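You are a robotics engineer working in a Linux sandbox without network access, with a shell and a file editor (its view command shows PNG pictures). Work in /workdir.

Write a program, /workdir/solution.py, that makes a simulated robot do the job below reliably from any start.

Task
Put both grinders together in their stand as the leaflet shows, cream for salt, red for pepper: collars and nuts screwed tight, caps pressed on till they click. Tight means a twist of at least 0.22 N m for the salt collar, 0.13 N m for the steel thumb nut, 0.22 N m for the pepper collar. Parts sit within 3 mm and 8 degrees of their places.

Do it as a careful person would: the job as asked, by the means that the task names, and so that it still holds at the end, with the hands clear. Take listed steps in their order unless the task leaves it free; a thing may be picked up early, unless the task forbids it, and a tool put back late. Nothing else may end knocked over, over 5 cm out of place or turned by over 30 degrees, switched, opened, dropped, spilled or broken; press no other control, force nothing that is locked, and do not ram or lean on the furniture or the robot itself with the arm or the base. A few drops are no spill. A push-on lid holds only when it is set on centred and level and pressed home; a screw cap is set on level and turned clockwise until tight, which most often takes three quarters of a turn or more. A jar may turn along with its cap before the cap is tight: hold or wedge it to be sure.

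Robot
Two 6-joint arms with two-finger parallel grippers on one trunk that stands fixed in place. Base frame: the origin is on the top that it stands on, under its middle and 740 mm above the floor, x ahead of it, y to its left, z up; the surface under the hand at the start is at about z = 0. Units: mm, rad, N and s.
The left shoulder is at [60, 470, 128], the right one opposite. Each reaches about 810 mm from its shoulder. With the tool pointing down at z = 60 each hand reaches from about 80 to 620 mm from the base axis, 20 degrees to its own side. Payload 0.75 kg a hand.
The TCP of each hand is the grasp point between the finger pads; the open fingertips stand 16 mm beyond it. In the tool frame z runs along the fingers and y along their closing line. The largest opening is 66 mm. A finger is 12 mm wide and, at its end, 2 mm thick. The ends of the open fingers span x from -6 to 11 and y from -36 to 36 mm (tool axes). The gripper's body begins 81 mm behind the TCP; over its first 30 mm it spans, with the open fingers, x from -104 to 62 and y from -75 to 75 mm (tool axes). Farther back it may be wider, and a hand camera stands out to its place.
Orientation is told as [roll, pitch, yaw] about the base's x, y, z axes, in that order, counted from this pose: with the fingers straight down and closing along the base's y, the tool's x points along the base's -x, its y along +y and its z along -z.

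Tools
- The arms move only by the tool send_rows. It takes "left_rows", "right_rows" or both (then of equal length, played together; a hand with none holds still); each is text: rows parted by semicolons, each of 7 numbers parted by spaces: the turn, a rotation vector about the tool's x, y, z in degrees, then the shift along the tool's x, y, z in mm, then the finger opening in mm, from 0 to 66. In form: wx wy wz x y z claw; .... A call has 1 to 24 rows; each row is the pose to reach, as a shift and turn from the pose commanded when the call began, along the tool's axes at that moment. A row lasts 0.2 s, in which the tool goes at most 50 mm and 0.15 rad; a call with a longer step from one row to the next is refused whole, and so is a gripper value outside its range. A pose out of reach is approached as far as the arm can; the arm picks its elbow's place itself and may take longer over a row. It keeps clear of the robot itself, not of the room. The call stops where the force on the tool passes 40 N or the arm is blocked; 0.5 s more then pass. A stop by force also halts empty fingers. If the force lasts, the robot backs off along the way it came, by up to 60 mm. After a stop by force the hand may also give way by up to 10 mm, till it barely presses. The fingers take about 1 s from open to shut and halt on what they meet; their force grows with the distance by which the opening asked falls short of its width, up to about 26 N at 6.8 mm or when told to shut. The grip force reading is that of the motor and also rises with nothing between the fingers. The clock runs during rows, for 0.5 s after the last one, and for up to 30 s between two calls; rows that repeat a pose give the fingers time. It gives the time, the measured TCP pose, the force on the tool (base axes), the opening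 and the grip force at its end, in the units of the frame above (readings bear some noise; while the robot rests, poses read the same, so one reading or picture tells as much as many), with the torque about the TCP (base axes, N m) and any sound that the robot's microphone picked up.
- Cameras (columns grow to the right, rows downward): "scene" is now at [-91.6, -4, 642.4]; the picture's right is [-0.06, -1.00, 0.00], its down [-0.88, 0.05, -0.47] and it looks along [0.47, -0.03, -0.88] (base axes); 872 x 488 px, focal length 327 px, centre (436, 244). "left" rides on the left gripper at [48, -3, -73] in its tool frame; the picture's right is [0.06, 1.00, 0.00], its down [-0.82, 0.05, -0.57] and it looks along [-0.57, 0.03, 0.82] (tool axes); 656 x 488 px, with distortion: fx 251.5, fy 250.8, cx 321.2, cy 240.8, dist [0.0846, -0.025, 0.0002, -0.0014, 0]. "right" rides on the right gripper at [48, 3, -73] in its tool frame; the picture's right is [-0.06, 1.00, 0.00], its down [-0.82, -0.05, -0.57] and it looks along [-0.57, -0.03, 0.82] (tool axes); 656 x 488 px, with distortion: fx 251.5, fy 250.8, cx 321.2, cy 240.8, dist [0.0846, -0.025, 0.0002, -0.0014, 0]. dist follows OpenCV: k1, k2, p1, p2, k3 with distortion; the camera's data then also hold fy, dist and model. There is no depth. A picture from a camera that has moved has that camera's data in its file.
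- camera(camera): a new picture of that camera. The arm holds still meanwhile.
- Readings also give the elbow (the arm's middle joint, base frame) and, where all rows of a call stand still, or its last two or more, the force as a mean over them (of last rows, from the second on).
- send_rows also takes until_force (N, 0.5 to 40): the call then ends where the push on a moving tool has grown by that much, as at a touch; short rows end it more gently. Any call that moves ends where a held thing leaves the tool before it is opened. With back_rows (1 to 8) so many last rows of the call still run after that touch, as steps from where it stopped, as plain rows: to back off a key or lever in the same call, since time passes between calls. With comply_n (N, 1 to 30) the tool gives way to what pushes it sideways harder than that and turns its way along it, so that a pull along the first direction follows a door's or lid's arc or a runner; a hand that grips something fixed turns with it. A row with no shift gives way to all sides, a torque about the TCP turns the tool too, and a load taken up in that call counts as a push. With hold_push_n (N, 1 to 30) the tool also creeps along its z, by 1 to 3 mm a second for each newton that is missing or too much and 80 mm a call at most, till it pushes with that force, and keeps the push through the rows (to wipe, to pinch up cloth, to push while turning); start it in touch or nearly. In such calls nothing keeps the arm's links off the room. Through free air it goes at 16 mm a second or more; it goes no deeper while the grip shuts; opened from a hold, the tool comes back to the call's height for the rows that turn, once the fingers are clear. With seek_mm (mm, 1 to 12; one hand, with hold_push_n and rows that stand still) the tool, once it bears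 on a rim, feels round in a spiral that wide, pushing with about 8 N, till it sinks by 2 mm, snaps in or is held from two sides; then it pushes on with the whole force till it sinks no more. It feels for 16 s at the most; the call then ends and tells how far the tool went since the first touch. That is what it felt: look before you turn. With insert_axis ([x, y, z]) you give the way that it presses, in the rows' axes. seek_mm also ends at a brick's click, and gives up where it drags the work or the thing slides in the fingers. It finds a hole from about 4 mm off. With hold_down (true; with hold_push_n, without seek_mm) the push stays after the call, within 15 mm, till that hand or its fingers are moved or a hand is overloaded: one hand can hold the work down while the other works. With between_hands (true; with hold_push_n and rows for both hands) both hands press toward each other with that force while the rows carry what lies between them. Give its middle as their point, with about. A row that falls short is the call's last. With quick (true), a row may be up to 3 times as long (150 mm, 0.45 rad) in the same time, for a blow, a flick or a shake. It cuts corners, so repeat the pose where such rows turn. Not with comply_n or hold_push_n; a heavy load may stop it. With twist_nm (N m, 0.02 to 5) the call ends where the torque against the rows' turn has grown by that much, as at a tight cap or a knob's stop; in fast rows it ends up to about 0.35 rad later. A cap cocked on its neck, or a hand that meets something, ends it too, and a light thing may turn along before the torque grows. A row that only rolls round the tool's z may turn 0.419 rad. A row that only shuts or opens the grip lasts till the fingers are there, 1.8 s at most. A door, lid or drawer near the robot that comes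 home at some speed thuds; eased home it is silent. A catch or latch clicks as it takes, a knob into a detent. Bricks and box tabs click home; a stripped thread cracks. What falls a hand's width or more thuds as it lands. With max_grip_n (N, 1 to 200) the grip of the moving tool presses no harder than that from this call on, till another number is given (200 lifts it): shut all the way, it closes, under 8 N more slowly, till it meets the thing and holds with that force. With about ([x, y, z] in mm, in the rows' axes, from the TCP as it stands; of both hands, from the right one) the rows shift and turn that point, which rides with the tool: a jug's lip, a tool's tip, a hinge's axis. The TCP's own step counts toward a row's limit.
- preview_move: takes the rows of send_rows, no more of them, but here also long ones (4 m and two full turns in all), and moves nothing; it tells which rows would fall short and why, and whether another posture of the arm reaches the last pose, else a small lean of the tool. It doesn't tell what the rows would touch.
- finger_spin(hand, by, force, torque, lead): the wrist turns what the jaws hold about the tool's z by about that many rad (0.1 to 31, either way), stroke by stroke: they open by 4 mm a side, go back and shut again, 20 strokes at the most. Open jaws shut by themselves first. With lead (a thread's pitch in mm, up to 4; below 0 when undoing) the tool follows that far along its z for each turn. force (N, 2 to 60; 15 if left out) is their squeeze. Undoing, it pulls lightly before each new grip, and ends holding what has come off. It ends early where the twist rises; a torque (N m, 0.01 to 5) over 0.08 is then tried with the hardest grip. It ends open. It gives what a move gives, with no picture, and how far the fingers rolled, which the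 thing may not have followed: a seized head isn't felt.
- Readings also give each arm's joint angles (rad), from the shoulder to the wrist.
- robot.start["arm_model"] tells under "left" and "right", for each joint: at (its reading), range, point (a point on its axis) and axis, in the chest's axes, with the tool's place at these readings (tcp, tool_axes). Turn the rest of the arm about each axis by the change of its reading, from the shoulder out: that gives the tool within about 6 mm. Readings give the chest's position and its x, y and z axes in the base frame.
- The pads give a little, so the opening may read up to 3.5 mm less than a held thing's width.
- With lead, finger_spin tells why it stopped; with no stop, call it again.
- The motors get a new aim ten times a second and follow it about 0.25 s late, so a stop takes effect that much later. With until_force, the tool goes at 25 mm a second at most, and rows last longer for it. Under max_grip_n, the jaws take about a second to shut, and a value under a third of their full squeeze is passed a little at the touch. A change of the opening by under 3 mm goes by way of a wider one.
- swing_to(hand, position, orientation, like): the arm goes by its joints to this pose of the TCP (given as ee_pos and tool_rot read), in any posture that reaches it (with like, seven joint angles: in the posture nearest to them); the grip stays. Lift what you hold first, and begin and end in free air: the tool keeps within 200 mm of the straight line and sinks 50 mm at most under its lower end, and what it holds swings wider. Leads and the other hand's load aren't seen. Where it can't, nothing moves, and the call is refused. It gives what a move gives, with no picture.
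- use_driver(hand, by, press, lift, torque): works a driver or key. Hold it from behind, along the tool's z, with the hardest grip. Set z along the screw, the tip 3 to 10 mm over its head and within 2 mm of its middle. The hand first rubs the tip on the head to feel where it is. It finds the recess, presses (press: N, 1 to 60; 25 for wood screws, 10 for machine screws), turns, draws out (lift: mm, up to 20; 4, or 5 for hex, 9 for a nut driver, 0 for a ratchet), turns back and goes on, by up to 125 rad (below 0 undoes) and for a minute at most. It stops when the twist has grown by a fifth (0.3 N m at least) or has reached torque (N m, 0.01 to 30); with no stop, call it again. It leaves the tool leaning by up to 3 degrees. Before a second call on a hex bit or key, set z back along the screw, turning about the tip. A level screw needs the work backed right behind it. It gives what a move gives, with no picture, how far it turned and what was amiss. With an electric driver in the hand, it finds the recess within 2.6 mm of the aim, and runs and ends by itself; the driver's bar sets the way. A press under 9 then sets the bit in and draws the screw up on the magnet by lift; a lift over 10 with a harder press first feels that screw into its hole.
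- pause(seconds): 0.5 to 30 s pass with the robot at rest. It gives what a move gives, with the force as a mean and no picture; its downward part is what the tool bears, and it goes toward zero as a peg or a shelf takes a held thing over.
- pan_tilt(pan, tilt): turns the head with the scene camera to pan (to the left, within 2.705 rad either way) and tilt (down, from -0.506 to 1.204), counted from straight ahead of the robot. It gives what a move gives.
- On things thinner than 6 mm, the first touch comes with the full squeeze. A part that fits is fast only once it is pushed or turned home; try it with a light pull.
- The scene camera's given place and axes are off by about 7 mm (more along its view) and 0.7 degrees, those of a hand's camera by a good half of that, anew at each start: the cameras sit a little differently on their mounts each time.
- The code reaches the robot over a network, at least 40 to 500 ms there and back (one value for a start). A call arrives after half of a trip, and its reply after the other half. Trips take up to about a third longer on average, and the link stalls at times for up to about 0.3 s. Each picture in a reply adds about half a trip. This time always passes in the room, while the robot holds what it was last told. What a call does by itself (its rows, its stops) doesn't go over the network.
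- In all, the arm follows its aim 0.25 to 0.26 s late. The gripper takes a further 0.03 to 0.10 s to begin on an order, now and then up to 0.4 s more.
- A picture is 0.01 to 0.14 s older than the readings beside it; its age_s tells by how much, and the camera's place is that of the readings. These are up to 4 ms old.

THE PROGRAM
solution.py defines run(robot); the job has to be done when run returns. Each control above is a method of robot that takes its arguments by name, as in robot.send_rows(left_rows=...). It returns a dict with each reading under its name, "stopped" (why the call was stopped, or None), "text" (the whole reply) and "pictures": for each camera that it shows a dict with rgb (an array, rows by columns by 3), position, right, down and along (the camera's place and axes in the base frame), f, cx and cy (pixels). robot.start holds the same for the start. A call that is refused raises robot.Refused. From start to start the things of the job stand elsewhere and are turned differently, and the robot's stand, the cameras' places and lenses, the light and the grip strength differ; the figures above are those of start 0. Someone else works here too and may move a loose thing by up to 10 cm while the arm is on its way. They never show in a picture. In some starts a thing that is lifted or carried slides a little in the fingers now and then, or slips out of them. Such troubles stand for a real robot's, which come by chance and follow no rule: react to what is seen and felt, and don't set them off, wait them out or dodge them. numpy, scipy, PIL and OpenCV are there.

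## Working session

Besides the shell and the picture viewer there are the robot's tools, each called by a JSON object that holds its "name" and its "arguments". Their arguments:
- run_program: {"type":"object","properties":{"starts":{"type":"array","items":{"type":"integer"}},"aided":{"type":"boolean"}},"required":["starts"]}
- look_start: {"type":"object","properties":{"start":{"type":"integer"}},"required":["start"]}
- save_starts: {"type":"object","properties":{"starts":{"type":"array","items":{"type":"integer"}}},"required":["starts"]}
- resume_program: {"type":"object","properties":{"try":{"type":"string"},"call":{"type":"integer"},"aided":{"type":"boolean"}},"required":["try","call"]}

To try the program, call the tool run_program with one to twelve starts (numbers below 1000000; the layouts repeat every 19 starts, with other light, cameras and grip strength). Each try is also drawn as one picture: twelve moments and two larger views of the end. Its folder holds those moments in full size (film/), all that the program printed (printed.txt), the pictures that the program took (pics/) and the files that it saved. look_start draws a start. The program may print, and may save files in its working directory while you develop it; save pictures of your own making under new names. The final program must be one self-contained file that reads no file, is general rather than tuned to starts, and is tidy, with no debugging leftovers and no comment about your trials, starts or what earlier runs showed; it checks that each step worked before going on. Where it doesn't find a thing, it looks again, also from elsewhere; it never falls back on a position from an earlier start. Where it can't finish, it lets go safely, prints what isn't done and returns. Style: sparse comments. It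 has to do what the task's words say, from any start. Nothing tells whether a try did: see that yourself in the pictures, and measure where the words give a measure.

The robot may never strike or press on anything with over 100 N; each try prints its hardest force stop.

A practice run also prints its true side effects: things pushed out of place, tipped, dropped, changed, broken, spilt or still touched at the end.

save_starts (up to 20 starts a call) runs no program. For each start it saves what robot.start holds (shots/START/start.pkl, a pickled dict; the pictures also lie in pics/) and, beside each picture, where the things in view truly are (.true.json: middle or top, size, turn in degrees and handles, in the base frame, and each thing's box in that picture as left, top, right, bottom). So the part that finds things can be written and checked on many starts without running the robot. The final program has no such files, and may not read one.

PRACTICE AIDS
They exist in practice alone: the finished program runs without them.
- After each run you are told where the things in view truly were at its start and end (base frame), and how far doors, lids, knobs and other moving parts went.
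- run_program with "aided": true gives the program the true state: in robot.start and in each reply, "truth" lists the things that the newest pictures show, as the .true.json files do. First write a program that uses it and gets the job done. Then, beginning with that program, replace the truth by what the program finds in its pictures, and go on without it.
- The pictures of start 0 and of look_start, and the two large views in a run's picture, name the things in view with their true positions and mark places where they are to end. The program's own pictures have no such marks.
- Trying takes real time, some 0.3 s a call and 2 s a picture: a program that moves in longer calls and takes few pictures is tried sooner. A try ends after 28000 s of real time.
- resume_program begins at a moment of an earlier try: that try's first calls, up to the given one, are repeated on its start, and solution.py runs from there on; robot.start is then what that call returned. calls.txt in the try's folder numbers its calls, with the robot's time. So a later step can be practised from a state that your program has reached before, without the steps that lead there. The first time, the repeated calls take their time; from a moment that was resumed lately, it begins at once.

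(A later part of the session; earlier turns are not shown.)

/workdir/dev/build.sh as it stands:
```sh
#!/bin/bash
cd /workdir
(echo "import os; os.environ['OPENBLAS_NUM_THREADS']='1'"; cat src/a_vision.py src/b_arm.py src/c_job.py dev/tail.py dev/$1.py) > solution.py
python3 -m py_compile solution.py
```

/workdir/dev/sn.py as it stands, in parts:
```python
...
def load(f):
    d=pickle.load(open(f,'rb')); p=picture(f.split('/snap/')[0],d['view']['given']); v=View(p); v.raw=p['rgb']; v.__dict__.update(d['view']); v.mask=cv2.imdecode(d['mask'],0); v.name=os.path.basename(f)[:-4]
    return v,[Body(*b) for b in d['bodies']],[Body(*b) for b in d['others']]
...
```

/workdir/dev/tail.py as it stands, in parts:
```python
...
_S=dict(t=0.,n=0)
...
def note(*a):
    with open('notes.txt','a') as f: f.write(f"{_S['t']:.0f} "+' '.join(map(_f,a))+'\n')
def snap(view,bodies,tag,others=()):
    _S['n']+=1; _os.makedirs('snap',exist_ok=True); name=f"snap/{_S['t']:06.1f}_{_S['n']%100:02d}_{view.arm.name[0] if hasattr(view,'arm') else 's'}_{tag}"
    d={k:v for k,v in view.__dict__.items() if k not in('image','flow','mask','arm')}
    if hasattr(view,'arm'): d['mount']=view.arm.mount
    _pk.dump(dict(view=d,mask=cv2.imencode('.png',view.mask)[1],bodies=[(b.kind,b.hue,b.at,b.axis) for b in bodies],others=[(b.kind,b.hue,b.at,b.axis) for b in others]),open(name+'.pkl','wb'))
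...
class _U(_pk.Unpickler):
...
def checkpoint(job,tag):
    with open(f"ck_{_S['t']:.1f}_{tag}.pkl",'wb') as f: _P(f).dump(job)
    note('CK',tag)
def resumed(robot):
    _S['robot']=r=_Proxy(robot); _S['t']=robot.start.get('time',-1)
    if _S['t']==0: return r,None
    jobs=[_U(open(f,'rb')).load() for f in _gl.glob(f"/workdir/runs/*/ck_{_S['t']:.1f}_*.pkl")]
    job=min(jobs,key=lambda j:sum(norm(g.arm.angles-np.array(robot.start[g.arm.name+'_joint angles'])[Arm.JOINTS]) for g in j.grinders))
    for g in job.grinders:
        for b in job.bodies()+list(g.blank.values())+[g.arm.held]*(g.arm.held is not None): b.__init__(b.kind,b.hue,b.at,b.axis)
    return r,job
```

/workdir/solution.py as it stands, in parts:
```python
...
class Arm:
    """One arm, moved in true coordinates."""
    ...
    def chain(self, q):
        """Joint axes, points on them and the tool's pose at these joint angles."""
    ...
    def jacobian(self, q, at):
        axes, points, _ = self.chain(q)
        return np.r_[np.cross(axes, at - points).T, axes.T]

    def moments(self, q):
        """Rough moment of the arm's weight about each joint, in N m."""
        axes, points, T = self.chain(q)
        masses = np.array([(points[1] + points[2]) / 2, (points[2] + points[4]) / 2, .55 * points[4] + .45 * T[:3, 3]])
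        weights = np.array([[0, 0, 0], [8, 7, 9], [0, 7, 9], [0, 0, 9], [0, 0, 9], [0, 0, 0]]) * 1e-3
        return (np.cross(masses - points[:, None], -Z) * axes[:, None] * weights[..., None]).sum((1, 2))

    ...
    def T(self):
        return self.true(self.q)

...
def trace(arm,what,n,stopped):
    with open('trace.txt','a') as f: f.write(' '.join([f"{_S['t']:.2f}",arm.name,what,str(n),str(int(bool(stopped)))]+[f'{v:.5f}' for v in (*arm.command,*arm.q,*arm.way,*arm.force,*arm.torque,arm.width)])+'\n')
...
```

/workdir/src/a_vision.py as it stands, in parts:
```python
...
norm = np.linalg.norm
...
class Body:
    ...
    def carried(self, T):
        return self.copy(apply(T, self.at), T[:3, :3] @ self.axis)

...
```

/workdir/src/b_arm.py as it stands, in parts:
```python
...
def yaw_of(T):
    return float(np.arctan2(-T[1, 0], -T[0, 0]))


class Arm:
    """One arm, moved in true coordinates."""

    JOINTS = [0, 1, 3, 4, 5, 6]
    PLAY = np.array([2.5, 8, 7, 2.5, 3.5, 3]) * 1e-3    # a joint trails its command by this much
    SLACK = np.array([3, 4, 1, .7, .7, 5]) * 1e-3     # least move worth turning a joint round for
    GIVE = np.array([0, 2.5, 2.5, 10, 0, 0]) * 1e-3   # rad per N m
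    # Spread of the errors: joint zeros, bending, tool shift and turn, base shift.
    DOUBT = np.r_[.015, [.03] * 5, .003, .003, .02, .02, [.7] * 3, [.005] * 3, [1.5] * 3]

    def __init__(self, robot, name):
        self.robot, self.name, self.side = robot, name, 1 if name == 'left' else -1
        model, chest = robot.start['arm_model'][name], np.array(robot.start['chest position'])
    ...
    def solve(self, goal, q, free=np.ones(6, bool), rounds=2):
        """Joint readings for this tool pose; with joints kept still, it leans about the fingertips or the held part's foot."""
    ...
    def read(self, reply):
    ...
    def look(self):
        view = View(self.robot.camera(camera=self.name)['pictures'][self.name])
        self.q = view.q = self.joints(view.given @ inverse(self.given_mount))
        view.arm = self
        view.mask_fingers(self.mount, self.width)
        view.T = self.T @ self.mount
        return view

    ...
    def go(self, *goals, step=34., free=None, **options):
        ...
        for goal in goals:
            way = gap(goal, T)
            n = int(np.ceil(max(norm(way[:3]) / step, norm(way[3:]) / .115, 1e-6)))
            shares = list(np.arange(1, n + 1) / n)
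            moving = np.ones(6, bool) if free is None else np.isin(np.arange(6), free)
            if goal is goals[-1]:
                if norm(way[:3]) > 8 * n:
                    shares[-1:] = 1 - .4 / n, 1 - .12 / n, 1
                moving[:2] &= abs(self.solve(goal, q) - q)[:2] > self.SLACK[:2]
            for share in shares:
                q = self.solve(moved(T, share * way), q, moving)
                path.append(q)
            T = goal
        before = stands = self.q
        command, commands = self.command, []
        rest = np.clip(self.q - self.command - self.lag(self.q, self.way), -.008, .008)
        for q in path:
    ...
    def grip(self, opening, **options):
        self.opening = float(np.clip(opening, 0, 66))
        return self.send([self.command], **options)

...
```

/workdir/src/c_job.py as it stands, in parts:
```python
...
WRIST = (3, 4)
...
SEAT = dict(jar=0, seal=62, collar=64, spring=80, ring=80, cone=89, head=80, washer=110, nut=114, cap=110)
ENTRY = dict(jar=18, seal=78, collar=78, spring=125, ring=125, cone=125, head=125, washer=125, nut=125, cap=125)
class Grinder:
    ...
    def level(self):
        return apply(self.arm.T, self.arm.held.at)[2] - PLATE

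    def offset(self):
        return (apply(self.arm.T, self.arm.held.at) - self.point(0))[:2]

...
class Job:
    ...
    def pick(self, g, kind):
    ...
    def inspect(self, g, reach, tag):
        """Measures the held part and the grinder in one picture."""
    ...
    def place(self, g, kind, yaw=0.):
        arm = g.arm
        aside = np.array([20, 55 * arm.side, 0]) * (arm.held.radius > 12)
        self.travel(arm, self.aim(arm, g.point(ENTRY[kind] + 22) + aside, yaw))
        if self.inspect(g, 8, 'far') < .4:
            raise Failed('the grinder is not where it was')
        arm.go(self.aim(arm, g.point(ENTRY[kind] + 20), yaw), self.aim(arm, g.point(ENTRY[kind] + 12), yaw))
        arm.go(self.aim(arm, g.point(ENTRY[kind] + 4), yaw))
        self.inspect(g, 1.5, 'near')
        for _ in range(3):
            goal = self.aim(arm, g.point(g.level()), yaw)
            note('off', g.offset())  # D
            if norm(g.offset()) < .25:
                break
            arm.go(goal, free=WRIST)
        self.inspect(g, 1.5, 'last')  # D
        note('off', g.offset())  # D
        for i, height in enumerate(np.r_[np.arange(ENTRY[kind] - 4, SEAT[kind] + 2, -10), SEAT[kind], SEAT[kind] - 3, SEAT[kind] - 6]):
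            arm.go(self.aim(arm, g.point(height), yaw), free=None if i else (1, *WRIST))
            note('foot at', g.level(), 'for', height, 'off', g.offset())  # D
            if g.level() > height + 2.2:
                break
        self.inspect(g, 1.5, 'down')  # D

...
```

```bash
cd /workdir; python3 - <<'EOF'
s=open('src/b_arm.py').read()
s=s.replace('''                moving[:2] &= abs(self.solve(goal, q) - q)[:2] > self.SLACK[:2]''','''                if free is None:
                    moving[:2] = abs(self.solve(goal, q) - q)[:2] > self.SLACK[:2]''')
s=s.replace("PLAY = np.array([2.5, 8, 7, 2.5, 3.5, 3]) * 1e-3","PLAY = np.array([2, 9, 5, 1.5, 2, 2]) * 1e-3")
open('src/b_arm.py','w').write(s)
s=open('src/c_job.py').read()
s=s.replace("free=None if i else (1, *WRIST))",")").replace("for i, height in enumerate(np.r_[np.arange(ENTRY[kind] - 4, SEAT[kind] + 2, -10), SEAT[kind], SEAT[kind] - 3, SEAT[kind] - 6]):","for height in np.r_[np.arange(ENTRY[kind] - 4, SEAT[kind] + 2, -10), SEAT[kind], SEAT[kind] - 3, SEAT[kind] - 6, SEAT[kind] - 9]:").replace("yaw), )","yaw))")
s=s.replace("if norm(g.offset()) < .25:","if norm(g.offset()) < .5:").replace("if g.level() > height + 2.2:","if g.level() > height + 3.5:")
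open('src/c_job.py','w').write(s)
EOF
cat > dev/x4.py <<'EOF'
def run(robot):
    robot,job=resumed(robot)
    g=job.grinders[0]; arm=g.arm
    job.pick(g,'collar'); job.place(g,'collar',1.2); arm.grip(0); checkpoint(job,'collar_down')
    for stroke in range(4):
        for i in range(6):
            r=robot.send_rows(left_rows='; '.join(f'0 0 {k*5.73:.3f} 0 0 0 0' for k in (1,2,3,4)),twist_nm=.3); arm.read(r)
            note('turn',round(yaw_of(arm.T),2),'level',g.level(),'off',g.offset(),'F',arm.force,'T',arm.torque*100,arm.width,r['stopped'])
            if r['stopped']: break
        job.inspect(g,1.5,'turned')
        if r['stopped']: break
        robot.send_rows(left_rows='0 0 0 0 0 0 60')
        arm.read(robot.send_rows(left_rows='; '.join(f'0 0 {-k*22.92:.3f} 0 0 0 60' for k in range(1,7))))
        note('back',round(yaw_of(arm.T),2),'level',g.level(),'F',arm.force,'T',arm.torque*100)
        v=arm.look(); snap(v,[arm.held.carried(arm.T)],'open')
        robot.send_rows(left_rows='0 0 0 0 0 0 0')
        arm.read(robot.send_rows(left_rows='0 0 0 0 0 3 0'))
    note(_S['last']['text'])
EOF
dev/build.sh x4; awk '$2>185 && $2<186.2' runs/008_start5/calls.txt
```

```text
134 185.5 s send_rows
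135 185.8 s preview_move
```

{"name": "resume_program", "arguments": {"try": "runs/008_start5", "call": 134}}

```text
start 5: the program crashed; ended at 185 s after 0 calls; force stops 0; side effects: none; picture: runs/011_start5/film.png
truly, at the start (base frame, mm): grinder stand middle [192.0, -17.0, 15.0], turned -95.0 degrees; rock salt jar middle [241.0, 309.0, 43.0], turned -93.0 degrees; jar seal middle [146.0, 314.0, 13.0], turned -93.0 degrees; ring burr middle [122.0, 158.0, 11.0], turned -93.0 degrees; cone burr middle [86.0, 200.0, 11.0], turned -93.0 degrees; salt twist head middle [232.0, 153.0, 21.0], turned -93.0 degrees; nylon washer middle [52.0, 242.0, 13.0], turned -93.0 degrees; peppercorn jar middle [243.0, -355.0, 43.0], turned -94.0 degrees; jar seal middle [148.0, -348.0, 13.0], turned -94.0 degrees; ring burr middle [144.0, -190.0, 11.0], turned -94.0 degrees; cone burr middle [103.0, -227.0, 11.0], turned -94.0 degrees; pepper twist head middle [254.0, -199.0, 21.0], turned -94.0 degrees; nylon washer middle [64.0, -264.0, 13.0], turned -94.0 degrees; salt collar middle [236.0, 231.0, 34.0], turned -93.0 degrees; steel thumb nut middle [56.0, 319.0, 10.0], turned -93.0 degrees; salt dust cap middle [151.0, 236.0, 15.0], turned -93.0 degrees
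truly, at the end (base frame, mm): grinder stand middle [191.0, -18.0, 15.0], turned -95.0 degrees; rock salt jar middle [204.0, 34.0, 51.0], turned -100.0 degrees; jar seal middle [205.0, 34.0, 76.0], turned -92.0 degrees; ring burr middle [122.0, 158.0, 11.0], turned -93.0 degrees; cone burr middle [86.0, 200.0, 11.0], turned -93.0 degrees; salt twist head middle [232.0, 153.0, 21.0], turned -93.0 degrees; nylon washer middle [52.0, 242.0, 13.0], turned -93.0 degrees; peppercorn jar middle [195.0, -71.0, 51.0], turned -94.0 degrees; jar seal middle [195.0, -70.0, 85.0], turned -135.0 degrees; ring burr middle [128.0, -194.0, 11.0], turned -89.0 degrees; cone burr middle [91.0, -235.0, 11.0], turned -89.0 degrees; pepper twist head middle [245.0, -197.0, 21.0], turned -91.0 degrees; nylon washer middle [58.0, -274.0, 13.0], turned -88.0 degrees; salt collar middle [236.0, 231.0, 34.0], turned -93.0 degrees; steel thumb nut middle [56.0, 319.0, 10.0], turned -93.0 degrees; salt dust cap middle [151.0, 236.0, 15.0], turned -93.0 degrees
Traceback (most recent call last):
  File "solution.py", line 903, in run
    robot,job=resumed(robot)
              ~~~~~~~^^^^^^^
  File "solution.py", line 898, in resumed
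    job=min(jobs,key=lambda j:sum(norm(g.arm.angles-np.array(robot.start[g.arm.name+'_joint angles'])[Arm.JOINTS]) for g in j.grinders))
ValueError: min() iterable argument is empty
```

```bash
cd /workdir; cat runs/011_start5/notes.txt | cut -c1-260; python3 dev/sn.py 011_start5 down,turned,open
```

```text
cat: runs/011_start5/notes.txt: No such file or directory
Traceback (most recent call last):
  File "/workdir/dev/sn.py", line 23, in <module>
    sheet([tile(*x,size=1600//cols,dots='nodots' not in sys.argv) for x in L],'pics/a.png',cols,[x[0].name for x in L]); print(len(F))
    ~~~~~^^^^^^^^^^^^^^^^^^^^^^^^^^^^^^^^^^^^^^^^^^^^^^^^^^^^^^^^^^^^^^^^^^^^^^^^^^^^^^^^^^^^^^^^^^^^^^^^^^^^^^^^^^^^^^
  File "/workdir/dev/sheet.py", line 3, in sheet
    h,w=ims[0].shape[:2]; rows=(len(ims)+cols-1)//cols
        ~~~^^^
IndexError: list index out of range
```

View /workdir/pics/a.png

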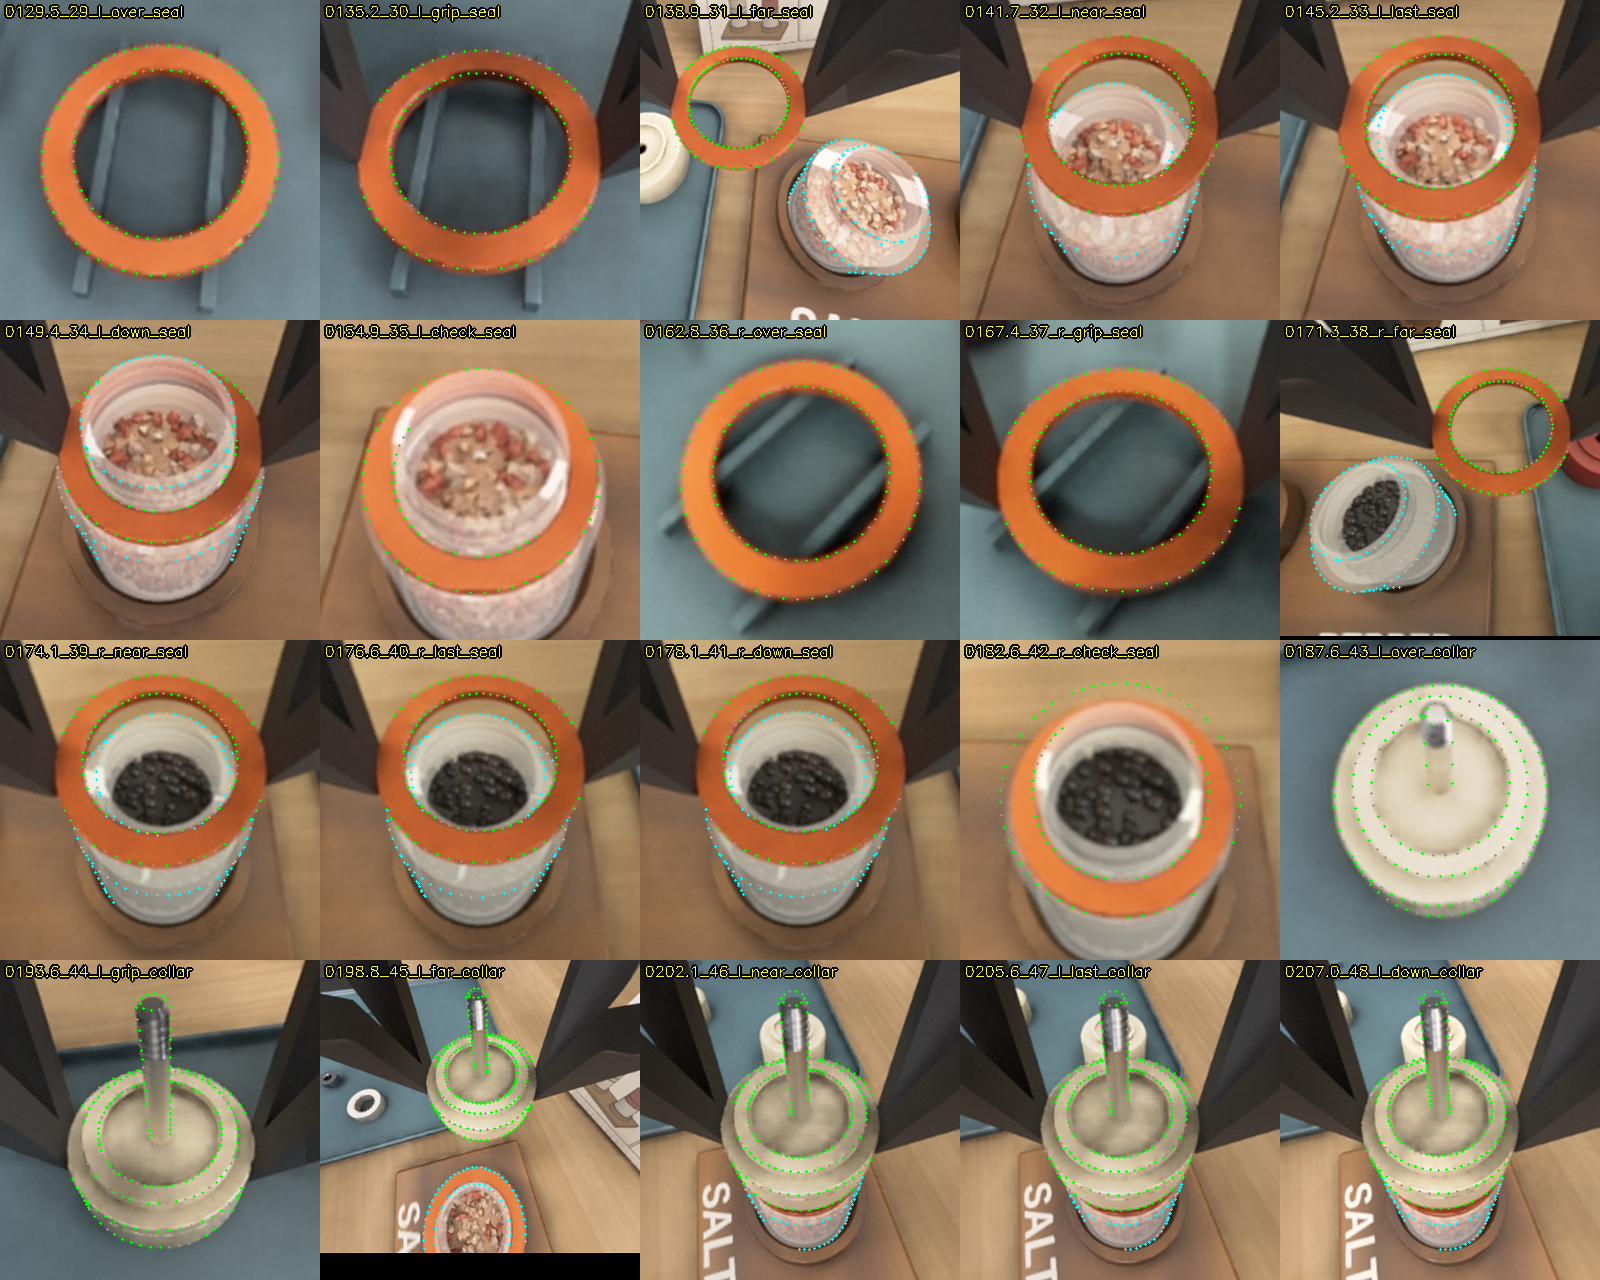

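```bash
cd /workdir; python3 - <<'EOF'
s=open('dev/tail.py').read()
a=s.index("    jobs=[_U("); b=s.index("    for g in job.grinders:\n        for b in")
s=s[:a]+"    job=_U(open(open('/workdir/dev/resume.txt').read().strip(),'rb')).load()\n    for g in job.grinders: g.arm.read(robot.start)\n"+s[b:]
open('dev/tail.py','w').write(s)
EOF
cat > dev/res.sh <<'EOF'
#!/bin/bash
# res.sh run tag : selects checkpoint, prints call number
f=$(ls /workdir/runs/$1*/ck_*_$2.pkl | tail -1); echo $f > /workdir/dev/resume.txt
t=$(basename $f | cut -d_ -f2); echo $f; awk -v t=$t '$2>t-0.06 && $2<t+0.06' $(dirname $f)/calls.txt
EOF
chmod +x dev/res.sh; dev/res.sh 008_start5 pepperseal; dev/build.sh x4
```

```text
/workdir/runs/008_start5/ck_185.5_pepperseal.pkl
134 185.5 s send_rows
```

{"name": "resume_program", "arguments": {"try": "runs/008_start5", "call": 134}}

```text
start 5: the program ran to its end; ended at 276 s after 69 calls; force stops 0; side effects: gr salt jar is still touched; picture: runs/012_start5/film.png
truly, at the start (base frame, mm): grinder stand middle [192.0, -17.0, 15.0], turned -95.0 degrees; rock salt jar middle [241.0, 309.0, 43.0], turned -93.0 degrees; jar seal middle [146.0, 314.0, 13.0], turned -93.0 degrees; ring burr middle [122.0, 158.0, 11.0], turned -93.0 degrees; cone burr middle [86.0, 200.0, 11.0], turned -93.0 degrees; salt twist head middle [232.0, 153.0, 21.0], turned -93.0 degrees; nylon washer middle [52.0, 242.0, 13.0], turned -93.0 degrees; peppercorn jar middle [243.0, -355.0, 43.0], turned -94.0 degrees; jar seal middle [148.0, -348.0, 13.0], turned -94.0 degrees; ring burr middle [144.0, -190.0, 11.0], turned -94.0 degrees; cone burr middle [103.0, -227.0, 11.0], turned -94.0 degrees; pepper twist head middle [254.0, -199.0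, 21.0], turned -94.0 degrees; nylon washer middle [64.0, -264.0, 13.0], turned -94.0 degrees; salt collar middle [236.0, 231.0, 34.0], turned -93.0 degrees; steel thumb nut middle [56.0, 319.0, 10.0], turned -93.0 degrees; salt dust cap middle [151.0, 236.0, 15.0], turned -93.0 degrees
truly, at the end (base frame, mm): grinder stand middle [191.0, -15.0, 15.0], turned -95.0 degrees; rock salt jar middle [205.0, 36.0, 51.0], turned 103.0 degrees; jar seal middle [204.0, 36.0, 76.0], turned 107.0 degrees; burr spring middle [47.0, 162.0, 9.0], turned -93.0 degrees; ring burr middle [122.0, 157.0, 11.0], turned -93.0 degrees; cone burr middle [86.0, 200.0, 11.0], turned -93.0 degrees; salt twist head middle [232.0, 153.0, 21.0], turned -93.0 degrees; nylon washer middle [52.0, 242.0, 13.0], turned -93.0 degrees; peppercorn jar middle [194.0, -68.0, 51.0], turned -94.0 degrees; jar seal middle [195.0, -68.0, 84.0], turned -135.0 degrees; ring burr middle [128.0, -194.0, 11.0], turned -89.0 degrees; cone burr middle [91.0, -235.0, 11.0], turned -89.0 degrees; pepper twist head middle [245.0, -197.0, 21.0], turned -91.0 degrees; nylon washer middle [58.0, -274.0, 13.0], turned -88.0 degrees; salt collar middle [205.0, 36.0, 110.0], turned 159.0 degrees; steel thumb nut middle [56.0, 319.0, 10.0], turned -93.0 degrees
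```

```bash
cd /workdir; cat runs/012_start5/notes.txt | cut -c1-260; python3 dev/sn.py 012_start5 down,turned,open
```

```text
188   go [-0.6  0.8  0.9  0.2 -0.2 -0.2] dq [ 2.7 -4.1  1.2 -4.3  3.5  0.8] F [-1.0  2.3  0.4] 5 
188 pick salt collar [236.3 230.7   4.0] [0.2 0.2 0.2] 0.81
190   go [-1.6  1.1 -0.8  0.1 -0.1 -0.2] dq [ 3.2 -3.0  7.4 -2.3 -3.8  0.3] F [-0.2 -0.6  0.7] 5 
191   go [-0.1  0.7 -0.9  0.2  0.4 -0.2] dq [-2.9  4.5 -2.0  3.4  4.9 -8.7] F [0.0 1.3 0.5] 1 
192   go [-0.2 -0.5 -0.4 -0.0  0.3 -0.0] dq [ 1.0  0.8  0.5  1.5 -2.3  1.8] F [-0.4  0.7 -0.3] 1 
193 gripped 49.70 [-0.7 -0.7  0.4] in hand [ 3.0  0.0 19.9] 0.63
199   go [ 1.6  0.3 -0.4 -0.0 -0.1 -0.1] dq [-3.1  0.9  0.1 -1.7 -2.3 -4.1] F [-1.6  1.8 -1.1] 19 
199 inspect far 49.70 in hand [ 3.1  0.0 19.8] ax[-0.3  0.0] 0.67 target [ 0.1  0.9 -0.0] 0.57
200   go [-2.3  1.6  1.0 -0.2 -0.0 -0.0] dq [  3.4 -10.3  12.6   0.5  -4.9   3.1] F [-0.6  0.8  0.9] 3 
202   go [ 1.0  0.5 -2.1  0.3  0.2  0.3] dq [-3.2  5.4 -1.2  1.8  2.1 -0.6] F [-1.0  2.3 -0.9] 3 
202 inspect near 49.70 in hand [ 3.2 -0.0 19.7] ax[-0.4  0.1] 0.69 target [-0.1  0.2  0.0] 0.70
202 off [ 1.0 -0.0]
203   go [ 0.5  1.1 -1.1  0.5  0.4  0.3] dq [-0.9  1.6  1.2 -1.8  3.1 -4.3] F [-1.1  3.7 -1.1] 1 
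203 off [0.4 1.3]
204   go [ 0.9 -0.3  0.1  0.2  0.4  0.4] dq [-0.9  0.8 -1.8 -1.3  0.0 -1.2] F [-0.5  1.0 -0.9] 1 
204 off [ 0.8 -0.2]
205   go [-0.3 -0.6 -0.1  0.1  0.6  0.4] dq [ 0.8  0.6 -0.4  1.2 -1.5 -0.1] F [ 0.8  0.3 -0.4] 1 
205 inspect last 49.70 in hand [ 3.2 -0.0 19.7] ax[-0.3  0.1] 0.68 target [-0.0  0.1  0.0] 0.69
205 off [-0.6 -1.0]
207   go [ 1.2 -1.5  2.3 -0.3  0.1  0.2] dq [-1.0 -0.6 -7.1 -0.5  1.0  3.2] F [-0.1  0.1  1.2] 1 
207 foot at 76.36 for 74 off [ 1.2 -1.6]
208   go [ 0.7 -0.9  8.6 -1.1 -0.2  0.1] dq [ -2.0 -17.1  -2.4   3.0   0.5  -1.0] F [ 0.2  2.0 15.1] 3 
208 foot at 72.61 for 64 off [ 0.7 -1.3]
208 inspect down 49.70 in hand [ 3.0  0.1 19.5] ax[ 0.3 -0.6] 0.67 target [ 0.2  0.7 -0.0] 0.49
210 CK collar_down
211 turn 0.81 level 72.71 off [-0.1 -1.7] F [-0.9  1.2 11.2] T [ 8.0 35.0  8.0] 49.70 None
213 turn 0.41 level 72.47 off [-0.3 -1.7] F [ 0.8 -1.0  9.9] T [-3.0 20.0  8.0] 49.70 None
214 turn 0.01 level 72.33 off [-0.5 -1.0] F [ 0.7 -2.4  9.5] T [-5.0 20.0  8.0] 49.70 None
216 turn -0.40 level 72.14 off [-0.6 -0.1] F [ 1.2 -2.3  8.6] T [-11.0  11.0   5.0] 49.70 None
217 turn -0.79 level 71.71 off [-0.7  0.3] F [ 1.3 -2.2 10.1] T [-3.0 33.0  3.0] 49.70 None
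219 turn -1.20 level 71.63 off [-1.1  1.0] F [ 0.9 -1.9  7.3] T [-14.0  19.0   2.0] 49.70 None
219 inspect turned 49.70 in hand [ 2.9  0.0 19.5] ax[-0.2 -0.6] 0.64 target [-0.4 -0.9  0.0] 0.59
223 back 1.19 level 63.25 F [-0.6  2.3 -0.2] T [-3.0 -1.0  2.0]
227 turn 0.80 level 62.85 off [-0.9  0.3] F [ 0.6 -2.5  3.0] T [-3.0  3.0  1.0] 49.00 None
229 turn 0.40 level 62.68 off [-1.2  0.6] F [-0.3 -1.6  0.7] T [-13.0  -3.0   5.0] 49.00 None
230 turn 0.00 level 62.39 off [-1.5  1.5] F [ 0.6 -2.4  5.7] T [-11.0   1.0   2.0] 49.00 None
232 turn -0.40 level 62.17 off [-1.3  2.7] F [ 0.5 -3.5  4.0] T [-17.0   0.0   2.0] 49.00 None
234 turn -0.80 level 62.11 off [-1.9  4.3] F [ 0.2 -0.4  1.1] T [-28.0   3.0  -1.0] 49.00 None
235 turn -1.20 level 61.89 off [-1.4  4.3] F [-0.4 -1.9  4.2] T [-7.0 19.0  4.0] 49.00 None
235 inspect turned 49.00 in hand [ 2.9 -0.1 19.6] ax[ 0.1 -0.2] 0.25 target [-0.8  0.4 -0.0] 0.47
239 back 1.19 level 60.21 F [-1.7  2.1  0.0] T [-4.0 -6.0  3.0]
244 turn 0.81 level 59.82 off [-0.3 -0.1] F [-1.8 -0.8  9.9] T [13.0 14.0  6.0] 49.30 None
245 turn 0.40 level 59.62 off [-0.9  0.9] F [-2.6  1.6  3.2] T [-3.0 -2.0  4.0] 49.30 None
247 turn 0.00 level 59.45 off [-1.2  1.9] F [ 0.3 -0.1  2.7] T [-12.0  -4.0   6.0] 49.30 None
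248 turn -0.40 level 59.34 off [-1.3  3.4] F [-1.0  2.2  1.7] T [-12.0  -2.0   4.0] 49.30 None
250 turn -0.80 level 59.13 off [-0.9  4.3] F [-0.9 -0.9  3.6] T [-10.0   4.0   4.0] 49.30 None
251 turn -1.19 level 59.02 off [-0.3  4.9] F [-0.8 -0.4  2.8] T [-9.0 21.0  6.0] 49.30 None
251 inspect turned 49.30 in hand [ 2.9  0.7 19.8] ax[ 0.6 -1.3] 0.28 target [ 1.3  0.6 -0.0] 0.40
255 back 1.19 level 57.62 F [-0.1  2.6  0.7] T [-6.0  2.0  1.0]
260 turn 0.81 level 57.57 off [-1.4  0.5] F [-0.1  2.3  5.4] T [-3.0  1.0  6.0] 50.80 None
262 turn 0.42 level 57.59 off [-1.7  1.6] F [-0.6  2.8  5.1] T [-6.0 -9.0  7.0] 50.80 None
264 turn 0.01 level 57.66 off [-1.4  2.4] F [-0.6  1.5  4.4] T [-4.0  3.0  9.0] 50.80 None
266 turn -0.39 level 57.78 off [-1.4  3.1] F [ 0.2 -1.2  4.3] T [-8.0  5.0  5.0] 50.80 None
268 turn -0.79 level 57.79 off [-0.9  3.4] F [ 0.0 -0.3  3.2] T [-16.0  14.0   9.0] 50.80 None
269 turn -1.18 level 57.86 off [-0.5  3.9] F [-0.2 -0.1  6.0] T [-20.0  22.0  11.0] 50.80 None
269 inspect turned 50.80 in hand [ 3.2  0.5 19.3] ax[ 0.3 -1.2] 0.27 target [0.4 0.6 0.0] 0.39
273 back 1.19 level 54.40 F [ 1.0 -0.5  0.1] T [3.0 1.0 2.0]
276 time: 275.8
left_ee_pos: [206.6, 33.3, 87.3]
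left_tool_rot: [-0.044, -0.042, 1.169]
left_ft_force: [-1.5, 0.7, 7.3]
left_torque: [0.21, 0.19, -0.02]
left_grip_width: 51.1
left_grip_force: 31.0
left_joint angles: [1.272, 0.415, 0.0, 1.466, -0.061, 1.264, 2.459]
left_elbow: [112.2, 302.0, 378.2]
right_ee_pos: [184.4, -244.7, 149.9]
right_tool_rot: [-0.007, 0.061, -0.004]
right_ft_force: [-0.2, -0.3, 0.0]
right_torque: [-0.03, 0.01, -0.01]
right_grip_width: 65.8
right_grip_force: 0.0
right_joint angles: [1.026, -0.272, 0.0, 2.126, 0.052, 1.325, 1.016]
right_elbow: [48.2, -489.8, 432.9]
left joints allow a turn about the tool's z of: [5.411, -0.524]
chest position: [0.0, -0.1, 128.1]
chest axes: [[1.0, 0.0, 0.0], [0.0, 1.0, 0.0], [0.0, 0.0, 1.0]]
head pan, tilt: [-0.14, 1.138]
9
```

View /workdir/pics/a.png

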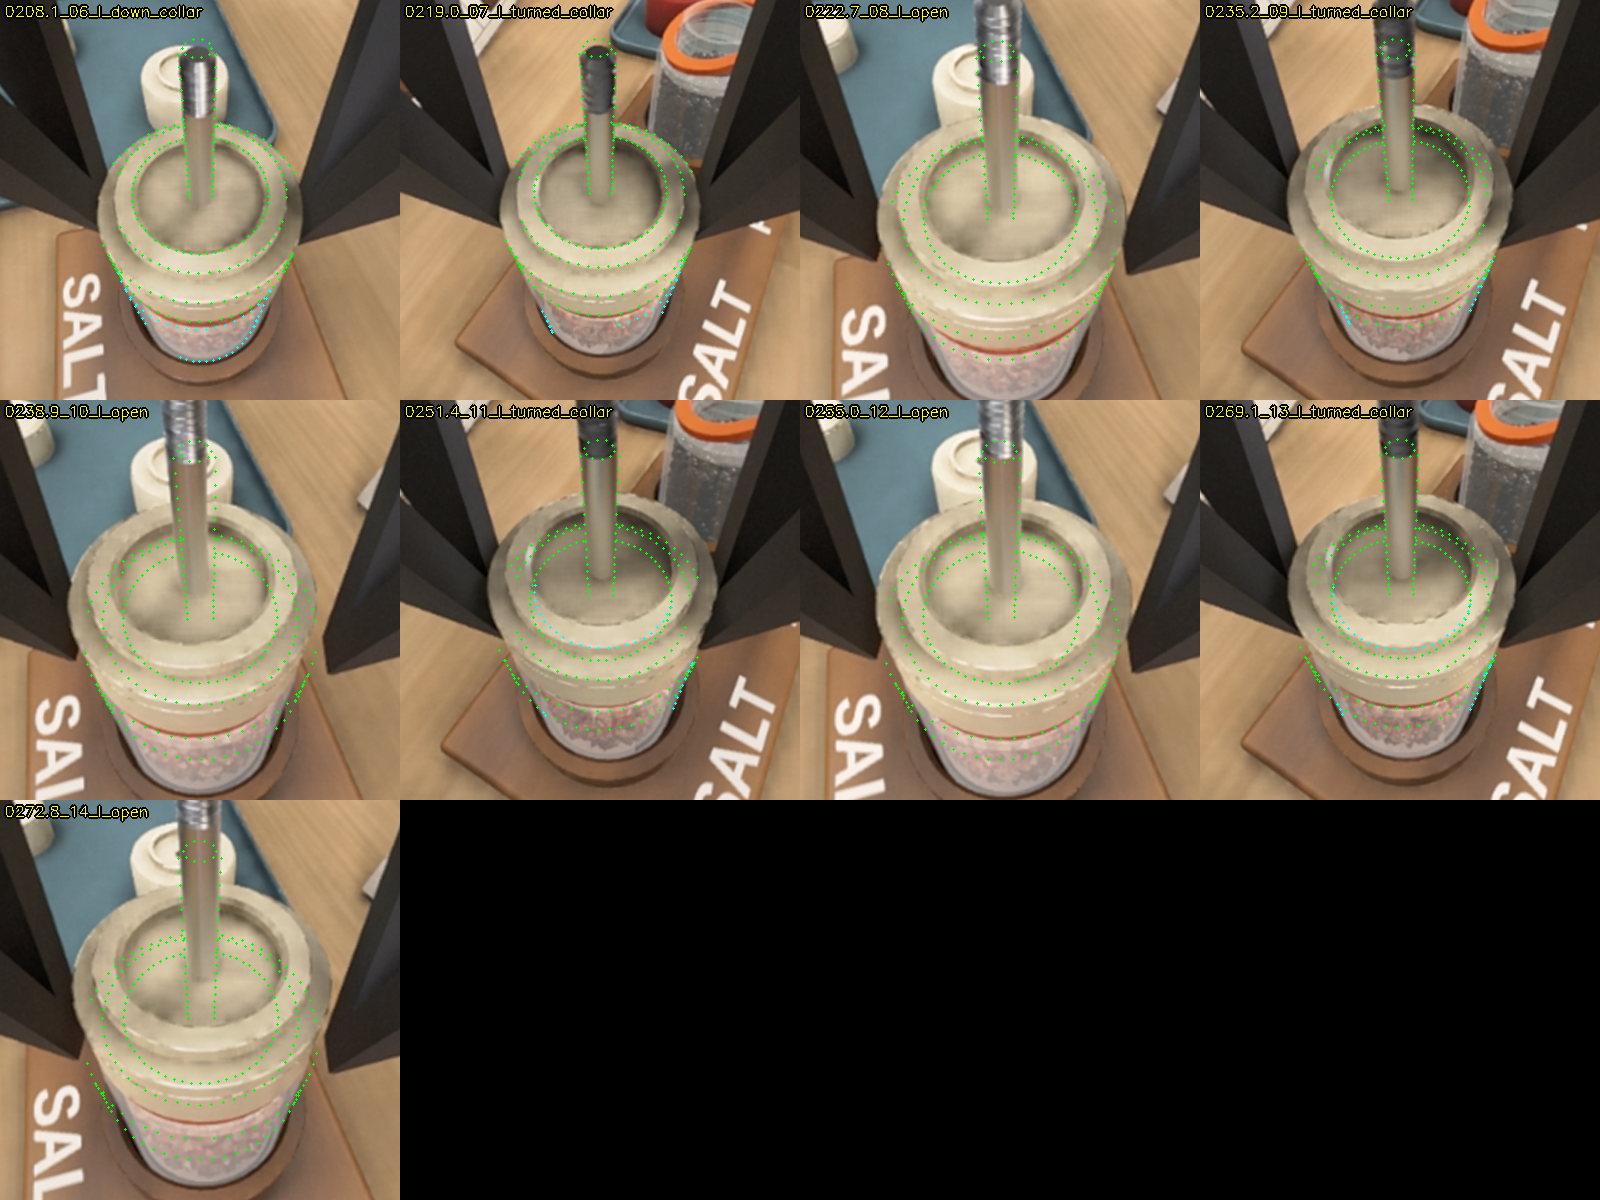

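```bash
cd /workdir; cat > dev/stiff.py <<'EOF'
import sys,glob,pickle,numpy as np
sys.path.insert(0,'/workdir')
import solution as S
np.set_printoptions(precision=2,suppress=True,linewidth=200)
class R: pass
r=R(); r.start=pickle.load(open('/workdir/shots/5/start.pkl','rb'))
arms={n:S.Arm(r,n) for n in('left','right')}
def rows(pat):
    for f in sorted(glob.glob(pat)):
        for l in open(f):
            w=l.split(); a=np.array(w[5:],float); arm=arms[w[1]]; T=arm.chain(a[6:12])[2]
            J=arm.jacobian(a[6:12],T[:3,3]); tau=J.T@np.r_[a[18:21]/1000,a[21:24]]
            yield dict(f=f,t=float(w[0]),arm=w[1],n=int(w[3]),stop=int(w[4]),c=a[:6],q=a[6:12],way=a[12:18],F=a[18:21],T=a[21:24],tau=tau,m=arm.moments(a[6:12]))
if __name__=='__main__':
  for pat in sys.argv[1:]:
    for n in arms:
        D=[d for d in rows(f'/workdir/runs/{pat}*/trace.txt') if d['arm']==n and not d['stop']]
        if len(D)<10: continue
        for j in range(6):
            lag=np.array([d['q'][j]-d['c'][j] for d in D])*1e3; A=np.array([[d['tau'][j],d['m'][j],1,d['way'][j]] for d in D])
            x=np.linalg.lstsq(A,lag,rcond=None)[0]; x2=np.linalg.lstsq(A[:,1:],lag,rcond=None)[0]; tau=A[:,0]
            print(pat,n,j,'lag~tau,m,1,way',x,'res',np.std(lag-A@x).round(2),'| no tau',x2,np.std(lag-A[:,1:]@x2).round(2),'tau sd',tau.std().round(2),'tau~way',np.polyfit(A[:,3],tau,1))
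EOF
python3 dev/stiff.py 008_start5 008_start9; python3 - <<'EOF'
import sys; sys.path.insert(0,'/workdir/dev')
from stiff import *
for d in rows('/workdir/runs/009*/trace.txt'):
    if d['t']<120: print(d['t'],(d['q']-d['c'])*1e3,d['tau'])
EOF
```

```text
008_start5 left 0 lag~tau,m,1,way [-0.91  0.00  1.05 -2.13] res 2.86 | no tau [ 0.00  1.05 -2.11] 2.87 tau sd 0.19 tau~way [-0.03  0.01]
008_start5 left 1 lag~tau,m,1,way [ 0.44  1.51  6.20 -9.26] res 4.26 | no tau [ 1.54  6.05 -9.36] 4.29 tau sd 1.0 tau~way [-0.20  0.06]
008_start5 left 2 lag~tau,m,1,way [ 4.93  5.34 -8.87 -3.84] res 5.28 | no tau [  9.24 -21.63  -5.03] 6.78 tau sd 0.93 tau~way [-0.32  0.21]
008_start5 left 3 lag~tau,m,1,way [ 0.30 11.80  0.35 -1.88] res 2.13 | no tau [11.74  0.35 -1.89] 2.14 tau sd 0.11 tau~way [-0.03  0.00]
008_start5 left 4 lag~tau,m,1,way [   0.32 -144.14   -1.60   -2.95] res 3.69 | no tau [-145.29   -1.58   -2.95] 3.7 tau sd 0.38 tau~way [-0.00  0.07]
008_start5 left 5 lag~tau,m,1,way [-7.02 -0.00  1.01 -3.32] res 3.6 | no tau [ 0.00  0.99 -3.28] 3.6 tau sd 0.02 tau~way [-0.01  0.00]
008_start5 right 0 lag~tau,m,1,way [ 0.13 -0.00 -0.49 -0.71] res 3.76 | no tau [ 0.00 -0.49 -0.71] 3.76 tau sd 0.13 tau~way [ 0.00 -0.00]
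008_start5 right 1 lag~tau,m,1,way [ 0.68  1.86  4.42 -9.20] res 4.0 | no tau [ 1.93  4.13 -9.29] 4.01 tau sd 0.42 tau~way [-0.11  0.08]
008_start5 right 2 lag~tau,m,1,way [ 5.17  1.50  4.48 -4.62] res 3.87 | no tau [ 3.31 -0.96 -6.74] 4.91 tau sd 0.68 tau~way [-0.44  0.18]
008_start5 right 3 lag~tau,m,1,way [  3.92 -54.15  -0.96  -1.83] res 2.37 | no tau [-51.69  -0.88  -1.87] 2.39 tau sd 0.08 tau~way [-0.01  0.00]
008_start5 right 4 lag~tau,m,1,way [ 1.75 79.54  0.42 -4.42] res 2.86 | no tau [65.20  0.00 -4.47] 2.91 tau sd 0.33 tau~way [-0.04 -0.04]
008_start5 right 5 lag~tau,m,1,way [13.81 -0.00 -0.68 -1.11] res 4.82 | no tau [ 0.00 -0.62 -1.11] 4.83 tau sd 0.02 tau~way [0.00 0.00]
008_start9 left 0 lag~tau,m,1,way [ 0.14 -0.00  0.40 -2.36] res 2.3 | no tau [ 0.00  0.40 -2.35] 2.3 tau sd 0.21 tau~way [0.01 0.01]
008_start9 left 1 lag~tau,m,1,way [  1.67   1.54   4.67 -10.36] res 2.93 | no tau [  1.57   4.42 -10.88] 3.54 tau sd 1.21 tau~way [-0.31 -0.06]
008_start9 left 2 lag~tau,m,1,way [ 3.79  4.01 -3.16 -4.59] res 3.66 | no tau [ 5.23 -6.83 -6.13] 4.51 tau sd 0.78 tau~way [-0.44  0.16]
008_start9 left 3 lag~tau,m,1,way [  -1.73 -139.04   -0.97   -2.14] res 2.09 | no tau [-138.84   -0.96   -2.13] 2.1 tau sd 0.1 tau~way [-0.01 -0.00]
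008_start9 left 4 lag~tau,m,1,way [  1.12 -46.92  -2.03  -2.88] res 3.15 | no tau [-51.53  -2.03  -2.90] 3.17 tau sd 0.35 tau~way [-0.02  0.06]
008_start9 left 5 lag~tau,m,1,way [30.67 -0.00 -0.01 -2.72] res 3.48 | no tau [ 0.00 -0.06 -2.89] 3.57 tau sd 0.03 tau~way [-0.01 -0.00]
008_start9 right 0 lag~tau,m,1,way [-0.78  0.00 -0.54 -2.42] res 3.2 | no tau [ 0.00 -0.53 -2.45] 3.2 tau sd 0.15 tau~way [ 0.03 -0.01]
008_start9 right 1 lag~tau,m,1,way [ 2.13  1.80  4.07 -9.00] res 3.8 | no tau [ 1.91  3.43 -8.95] 3.91 tau sd 0.46 tau~way [ 0.02 -0.03]
008_start9 right 2 lag~tau,m,1,way [ 4.24  3.15 -1.19 -4.62] res 3.69 | no tau [ 3.75 -2.84 -5.78] 4.27 tau sd 0.56 tau~way [-0.29  0.11]
008_start9 right 3 lag~tau,m,1,way [  10.38 -107.34    1.46   -2.19] res 2.13 | no tau [-82.59   1.02  -2.17] 2.31 tau sd 0.09 tau~way [-0.00 -0.02]
008_start9 right 4 lag~tau,m,1,way [  1.14 131.42   1.57  -3.05] res 2.89 | no tau [119.92   1.44  -3.08] 2.9 tau sd 0.28 tau~way [-0.03  0.01]
008_start9 right 5 lag~tau,m,1,way [81.00 -0.00  0.35 -1.47] res 4.18 | no tau [ 0.00  0.63 -1.83] 4.89 tau sd 0.03 tau~way [-0.00  0.00]
75.7 [-0.42  8.03  9.42  5.83 -0.55 -3.64] [-0.17  0.37  1.24 -0.05  0.76 -0.03]
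76.7 [-0.56  8.47  8.41  5.84  0.01 -3.81] [ 0.23  0.27  1.21  0.13  0.80 -0.02]
77.8 [-1.40  8.18  5.05  4.34 -0.79 -4.69] [-0.13 -0.45  0.07 -0.02  0.28  0.00]
78.7 [-0.30  7.58  6.17  2.22 -3.76 -3.34] [-0.06 -0.39 -0.76 -0.00 -0.38  0.04]
79.7 [-1.32  6.29  4.99  1.67 -5.45 -4.42] [ 0.25 -0.41 -0.07  0.07  0.09  0.01]
80.6 [-3.06  7.30  5.28  1.01 -0.59 -7.05] [-0.04 -0.25  0.46 -0.04  0.46 -0.01]
81.6 [-0.80  5.43  4.35 -0.45 -2.07 -4.78] [ 0.00  0.02 -0.04 -0.04 -0.03 -0.02]
82.6 [-1.30  3.90  4.19 -0.89 -4.04  3.68] [ 0.19  0.04 -0.05  0.06 -0.08  0.00]
83.5 [-0.77  8.30  2.03 -1.93  1.98  4.35] [ 0.09  0.39  0.30  0.04 -0.01  0.01]
84.5 [-1.15  6.59  1.20 -3.45 -0.02  1.99] [ 0.01 -0.20  0.03 -0.00  0.10 -0.02]
85.5 [-2.11  5.75  0.33 -3.59 -0.30  0.94] [-0.15 -0.38 -0.17 -0.09  0.10  0.02]
86.4 [-1.04  6.65  1.30 -4.67  2.96  2.12] [-0.14 -0.24  0.39 -0.08  0.38  0.01]
87.4 [-1.90  7.95 -0.58 -2.87  2.11  1.01] [ 0.17 -0.30 -0.26  0.02 -0.07 -0.04]
88.4 [-0.62  6.46  7.51 -5.31 -1.88  1.77] [-0.01 -0.34 -0.58 -0.05 -0.23 -0.01]
89.3 [-1.43  6.19  4.49 -4.09  1.84 -0.43] [-0.09  0.09  0.42 -0.05  0.22 -0.03]
90.3 [-1.94  5.74  4.37 -3.85 -0.48 -0.05] [-0.20 -0.15  0.14 -0.10  0.20  0.02]
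91.4 [-2.09  4.35  2.70 -5.28 -1.86 -0.20] [-0.27 -0.85 -0.61 -0.17 -0.00 -0.01]
92.4 [-2.87  6.24  1.41  2.80 -4.23 -2.96] [-0.15 -0.23 -0.11 -0.12  0.00 -0.02]
93.4 [-4.27 10.30 -0.24  1.90  1.55 -3.47] [ 0.13 -0.11  0.11  0.06  0.11  0.00]
94.4 [-2.41  8.02  2.94  0.07 -1.81 -1.46] [-0.29 -0.50 -0.64 -0.15 -0.21  0.01]
95.4 [-2.88  6.08  2.50 -0.67 -2.66 -2.02] [ 0.07  0.18  0.51  0.06  0.27 -0.01]
96.4 [-0.12  8.72 -1.77 -1.65  8.15 -1.56] [-0.38  0.20  0.34 -0.14  0.13  0.03]
97.3 [ 1.49 11.27  0.75 -0.15  7.58  0.12] [ 0.15 -0.21 -0.00  0.10  0.16 -0.02]
98.3 [ 3.05 13.17  1.96  1.36  8.97  1.68] [ 0.20 -0.07  0.17  0.10  0.23 -0.01]
99.2 [ 0.13 14.39  3.51  2.32  3.20 -3.03] [-0.11  0.11  0.19 -0.07  0.15  0.02]
100.2 [ 0.56 16.56  5.28  2.78 -3.83 -2.28] [-0.13 -0.09 -0.39 -0.04 -0.22 -0.01]
101.2 [ 2.20 17.55  7.27  2.37 -2.86 -0.38] [0.13 0.46 0.95 0.09 0.46 0.02]
102.2 [ 1.83 18.33  9.23  3.74 -1.17 -0.75] [0.31 0.17 0.27 0.16 0.07 0.01]
103.2 [ 3.52 19.71 10.98  1.42 -0.89  1.45] [-0.09  0.17 -0.19  0.01 -0.21  0.03]
104.2 [ 1.88 22.28 10.46  2.71  1.43 -0.21] [ 0.18  0.49  0.34  0.07 -0.03 -0.02]
105.1 [ 2.08 21.67 14.43  3.45 -1.81  2.19] [ 0.22  0.64  0.08  0.14 -0.23  0.01]
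106.1 [ 2.20 24.08 13.49  4.87  1.16  2.26] [-0.38  0.84  0.87 -0.14  0.22 -0.01]
107.0 [ 3.46 25.09 14.87 -1.16 -0.02  2.50] [ 0.41  0.74  0.34  0.22 -0.05 -0.05]
108.1 [ 4.93 25.80 11.33  0.12  0.98  3.82] [-0.15  0.95  0.88 -0.01  0.15  0.02]
109.2 [ 2.15 28.16  7.00  2.36  4.45  2.75] [ 0.18  0.36  0.19  0.11 -0.01  0.04]
110.1 [ 2.41 28.31  7.48  2.94  3.74  1.06] [ 0.26  0.89  0.61  0.15  0.01 -0.01]
111.1 [ 2.63 30.16  5.34  5.05  6.65  3.08] [ 0.37  0.53  0.35  0.18 -0.05  0.00]
112.0 [ 4.13 31.13  4.10 -0.33  6.15  3.25] [ 0.30  0.77  0.45  0.09  0.01 -0.02]
113.0 [ 3.15 32.79  5.17  2.59  3.10  4.16] [ 0.24  0.41 -0.10  0.11 -0.33  0.02]
114.0 [ 0.93 34.01  1.08  3.99 10.25  1.63] [-0.17  0.38  0.20 -0.06 -0.07 -0.01]
114.9 [ 2.42 33.01  5.07  1.99 -0.80  3.64] [ 0.37  1.04  0.03  0.21 -0.53  0.02]
115.9 [ 3.73 33.38  7.63  4.07 -1.15  4.90] [ 0.30  0.38 -0.41  0.18 -0.55 -0.00]
117.0 [ 4.15 33.51  8.27 -2.69  2.09  6.08] [ 0.17  0.20 -0.68  0.09 -0.59  0.01]
118.0 [ 3.22 33.69  9.00  1.20  1.03  4.80] [ 0.19  0.54  0.09  0.05 -0.24 -0.04]
119.1 [ 3.73 29.13 12.35 -0.38 -3.70  5.44] [ 0.34  0.32 -0.35  0.18 -0.45  0.01]
```

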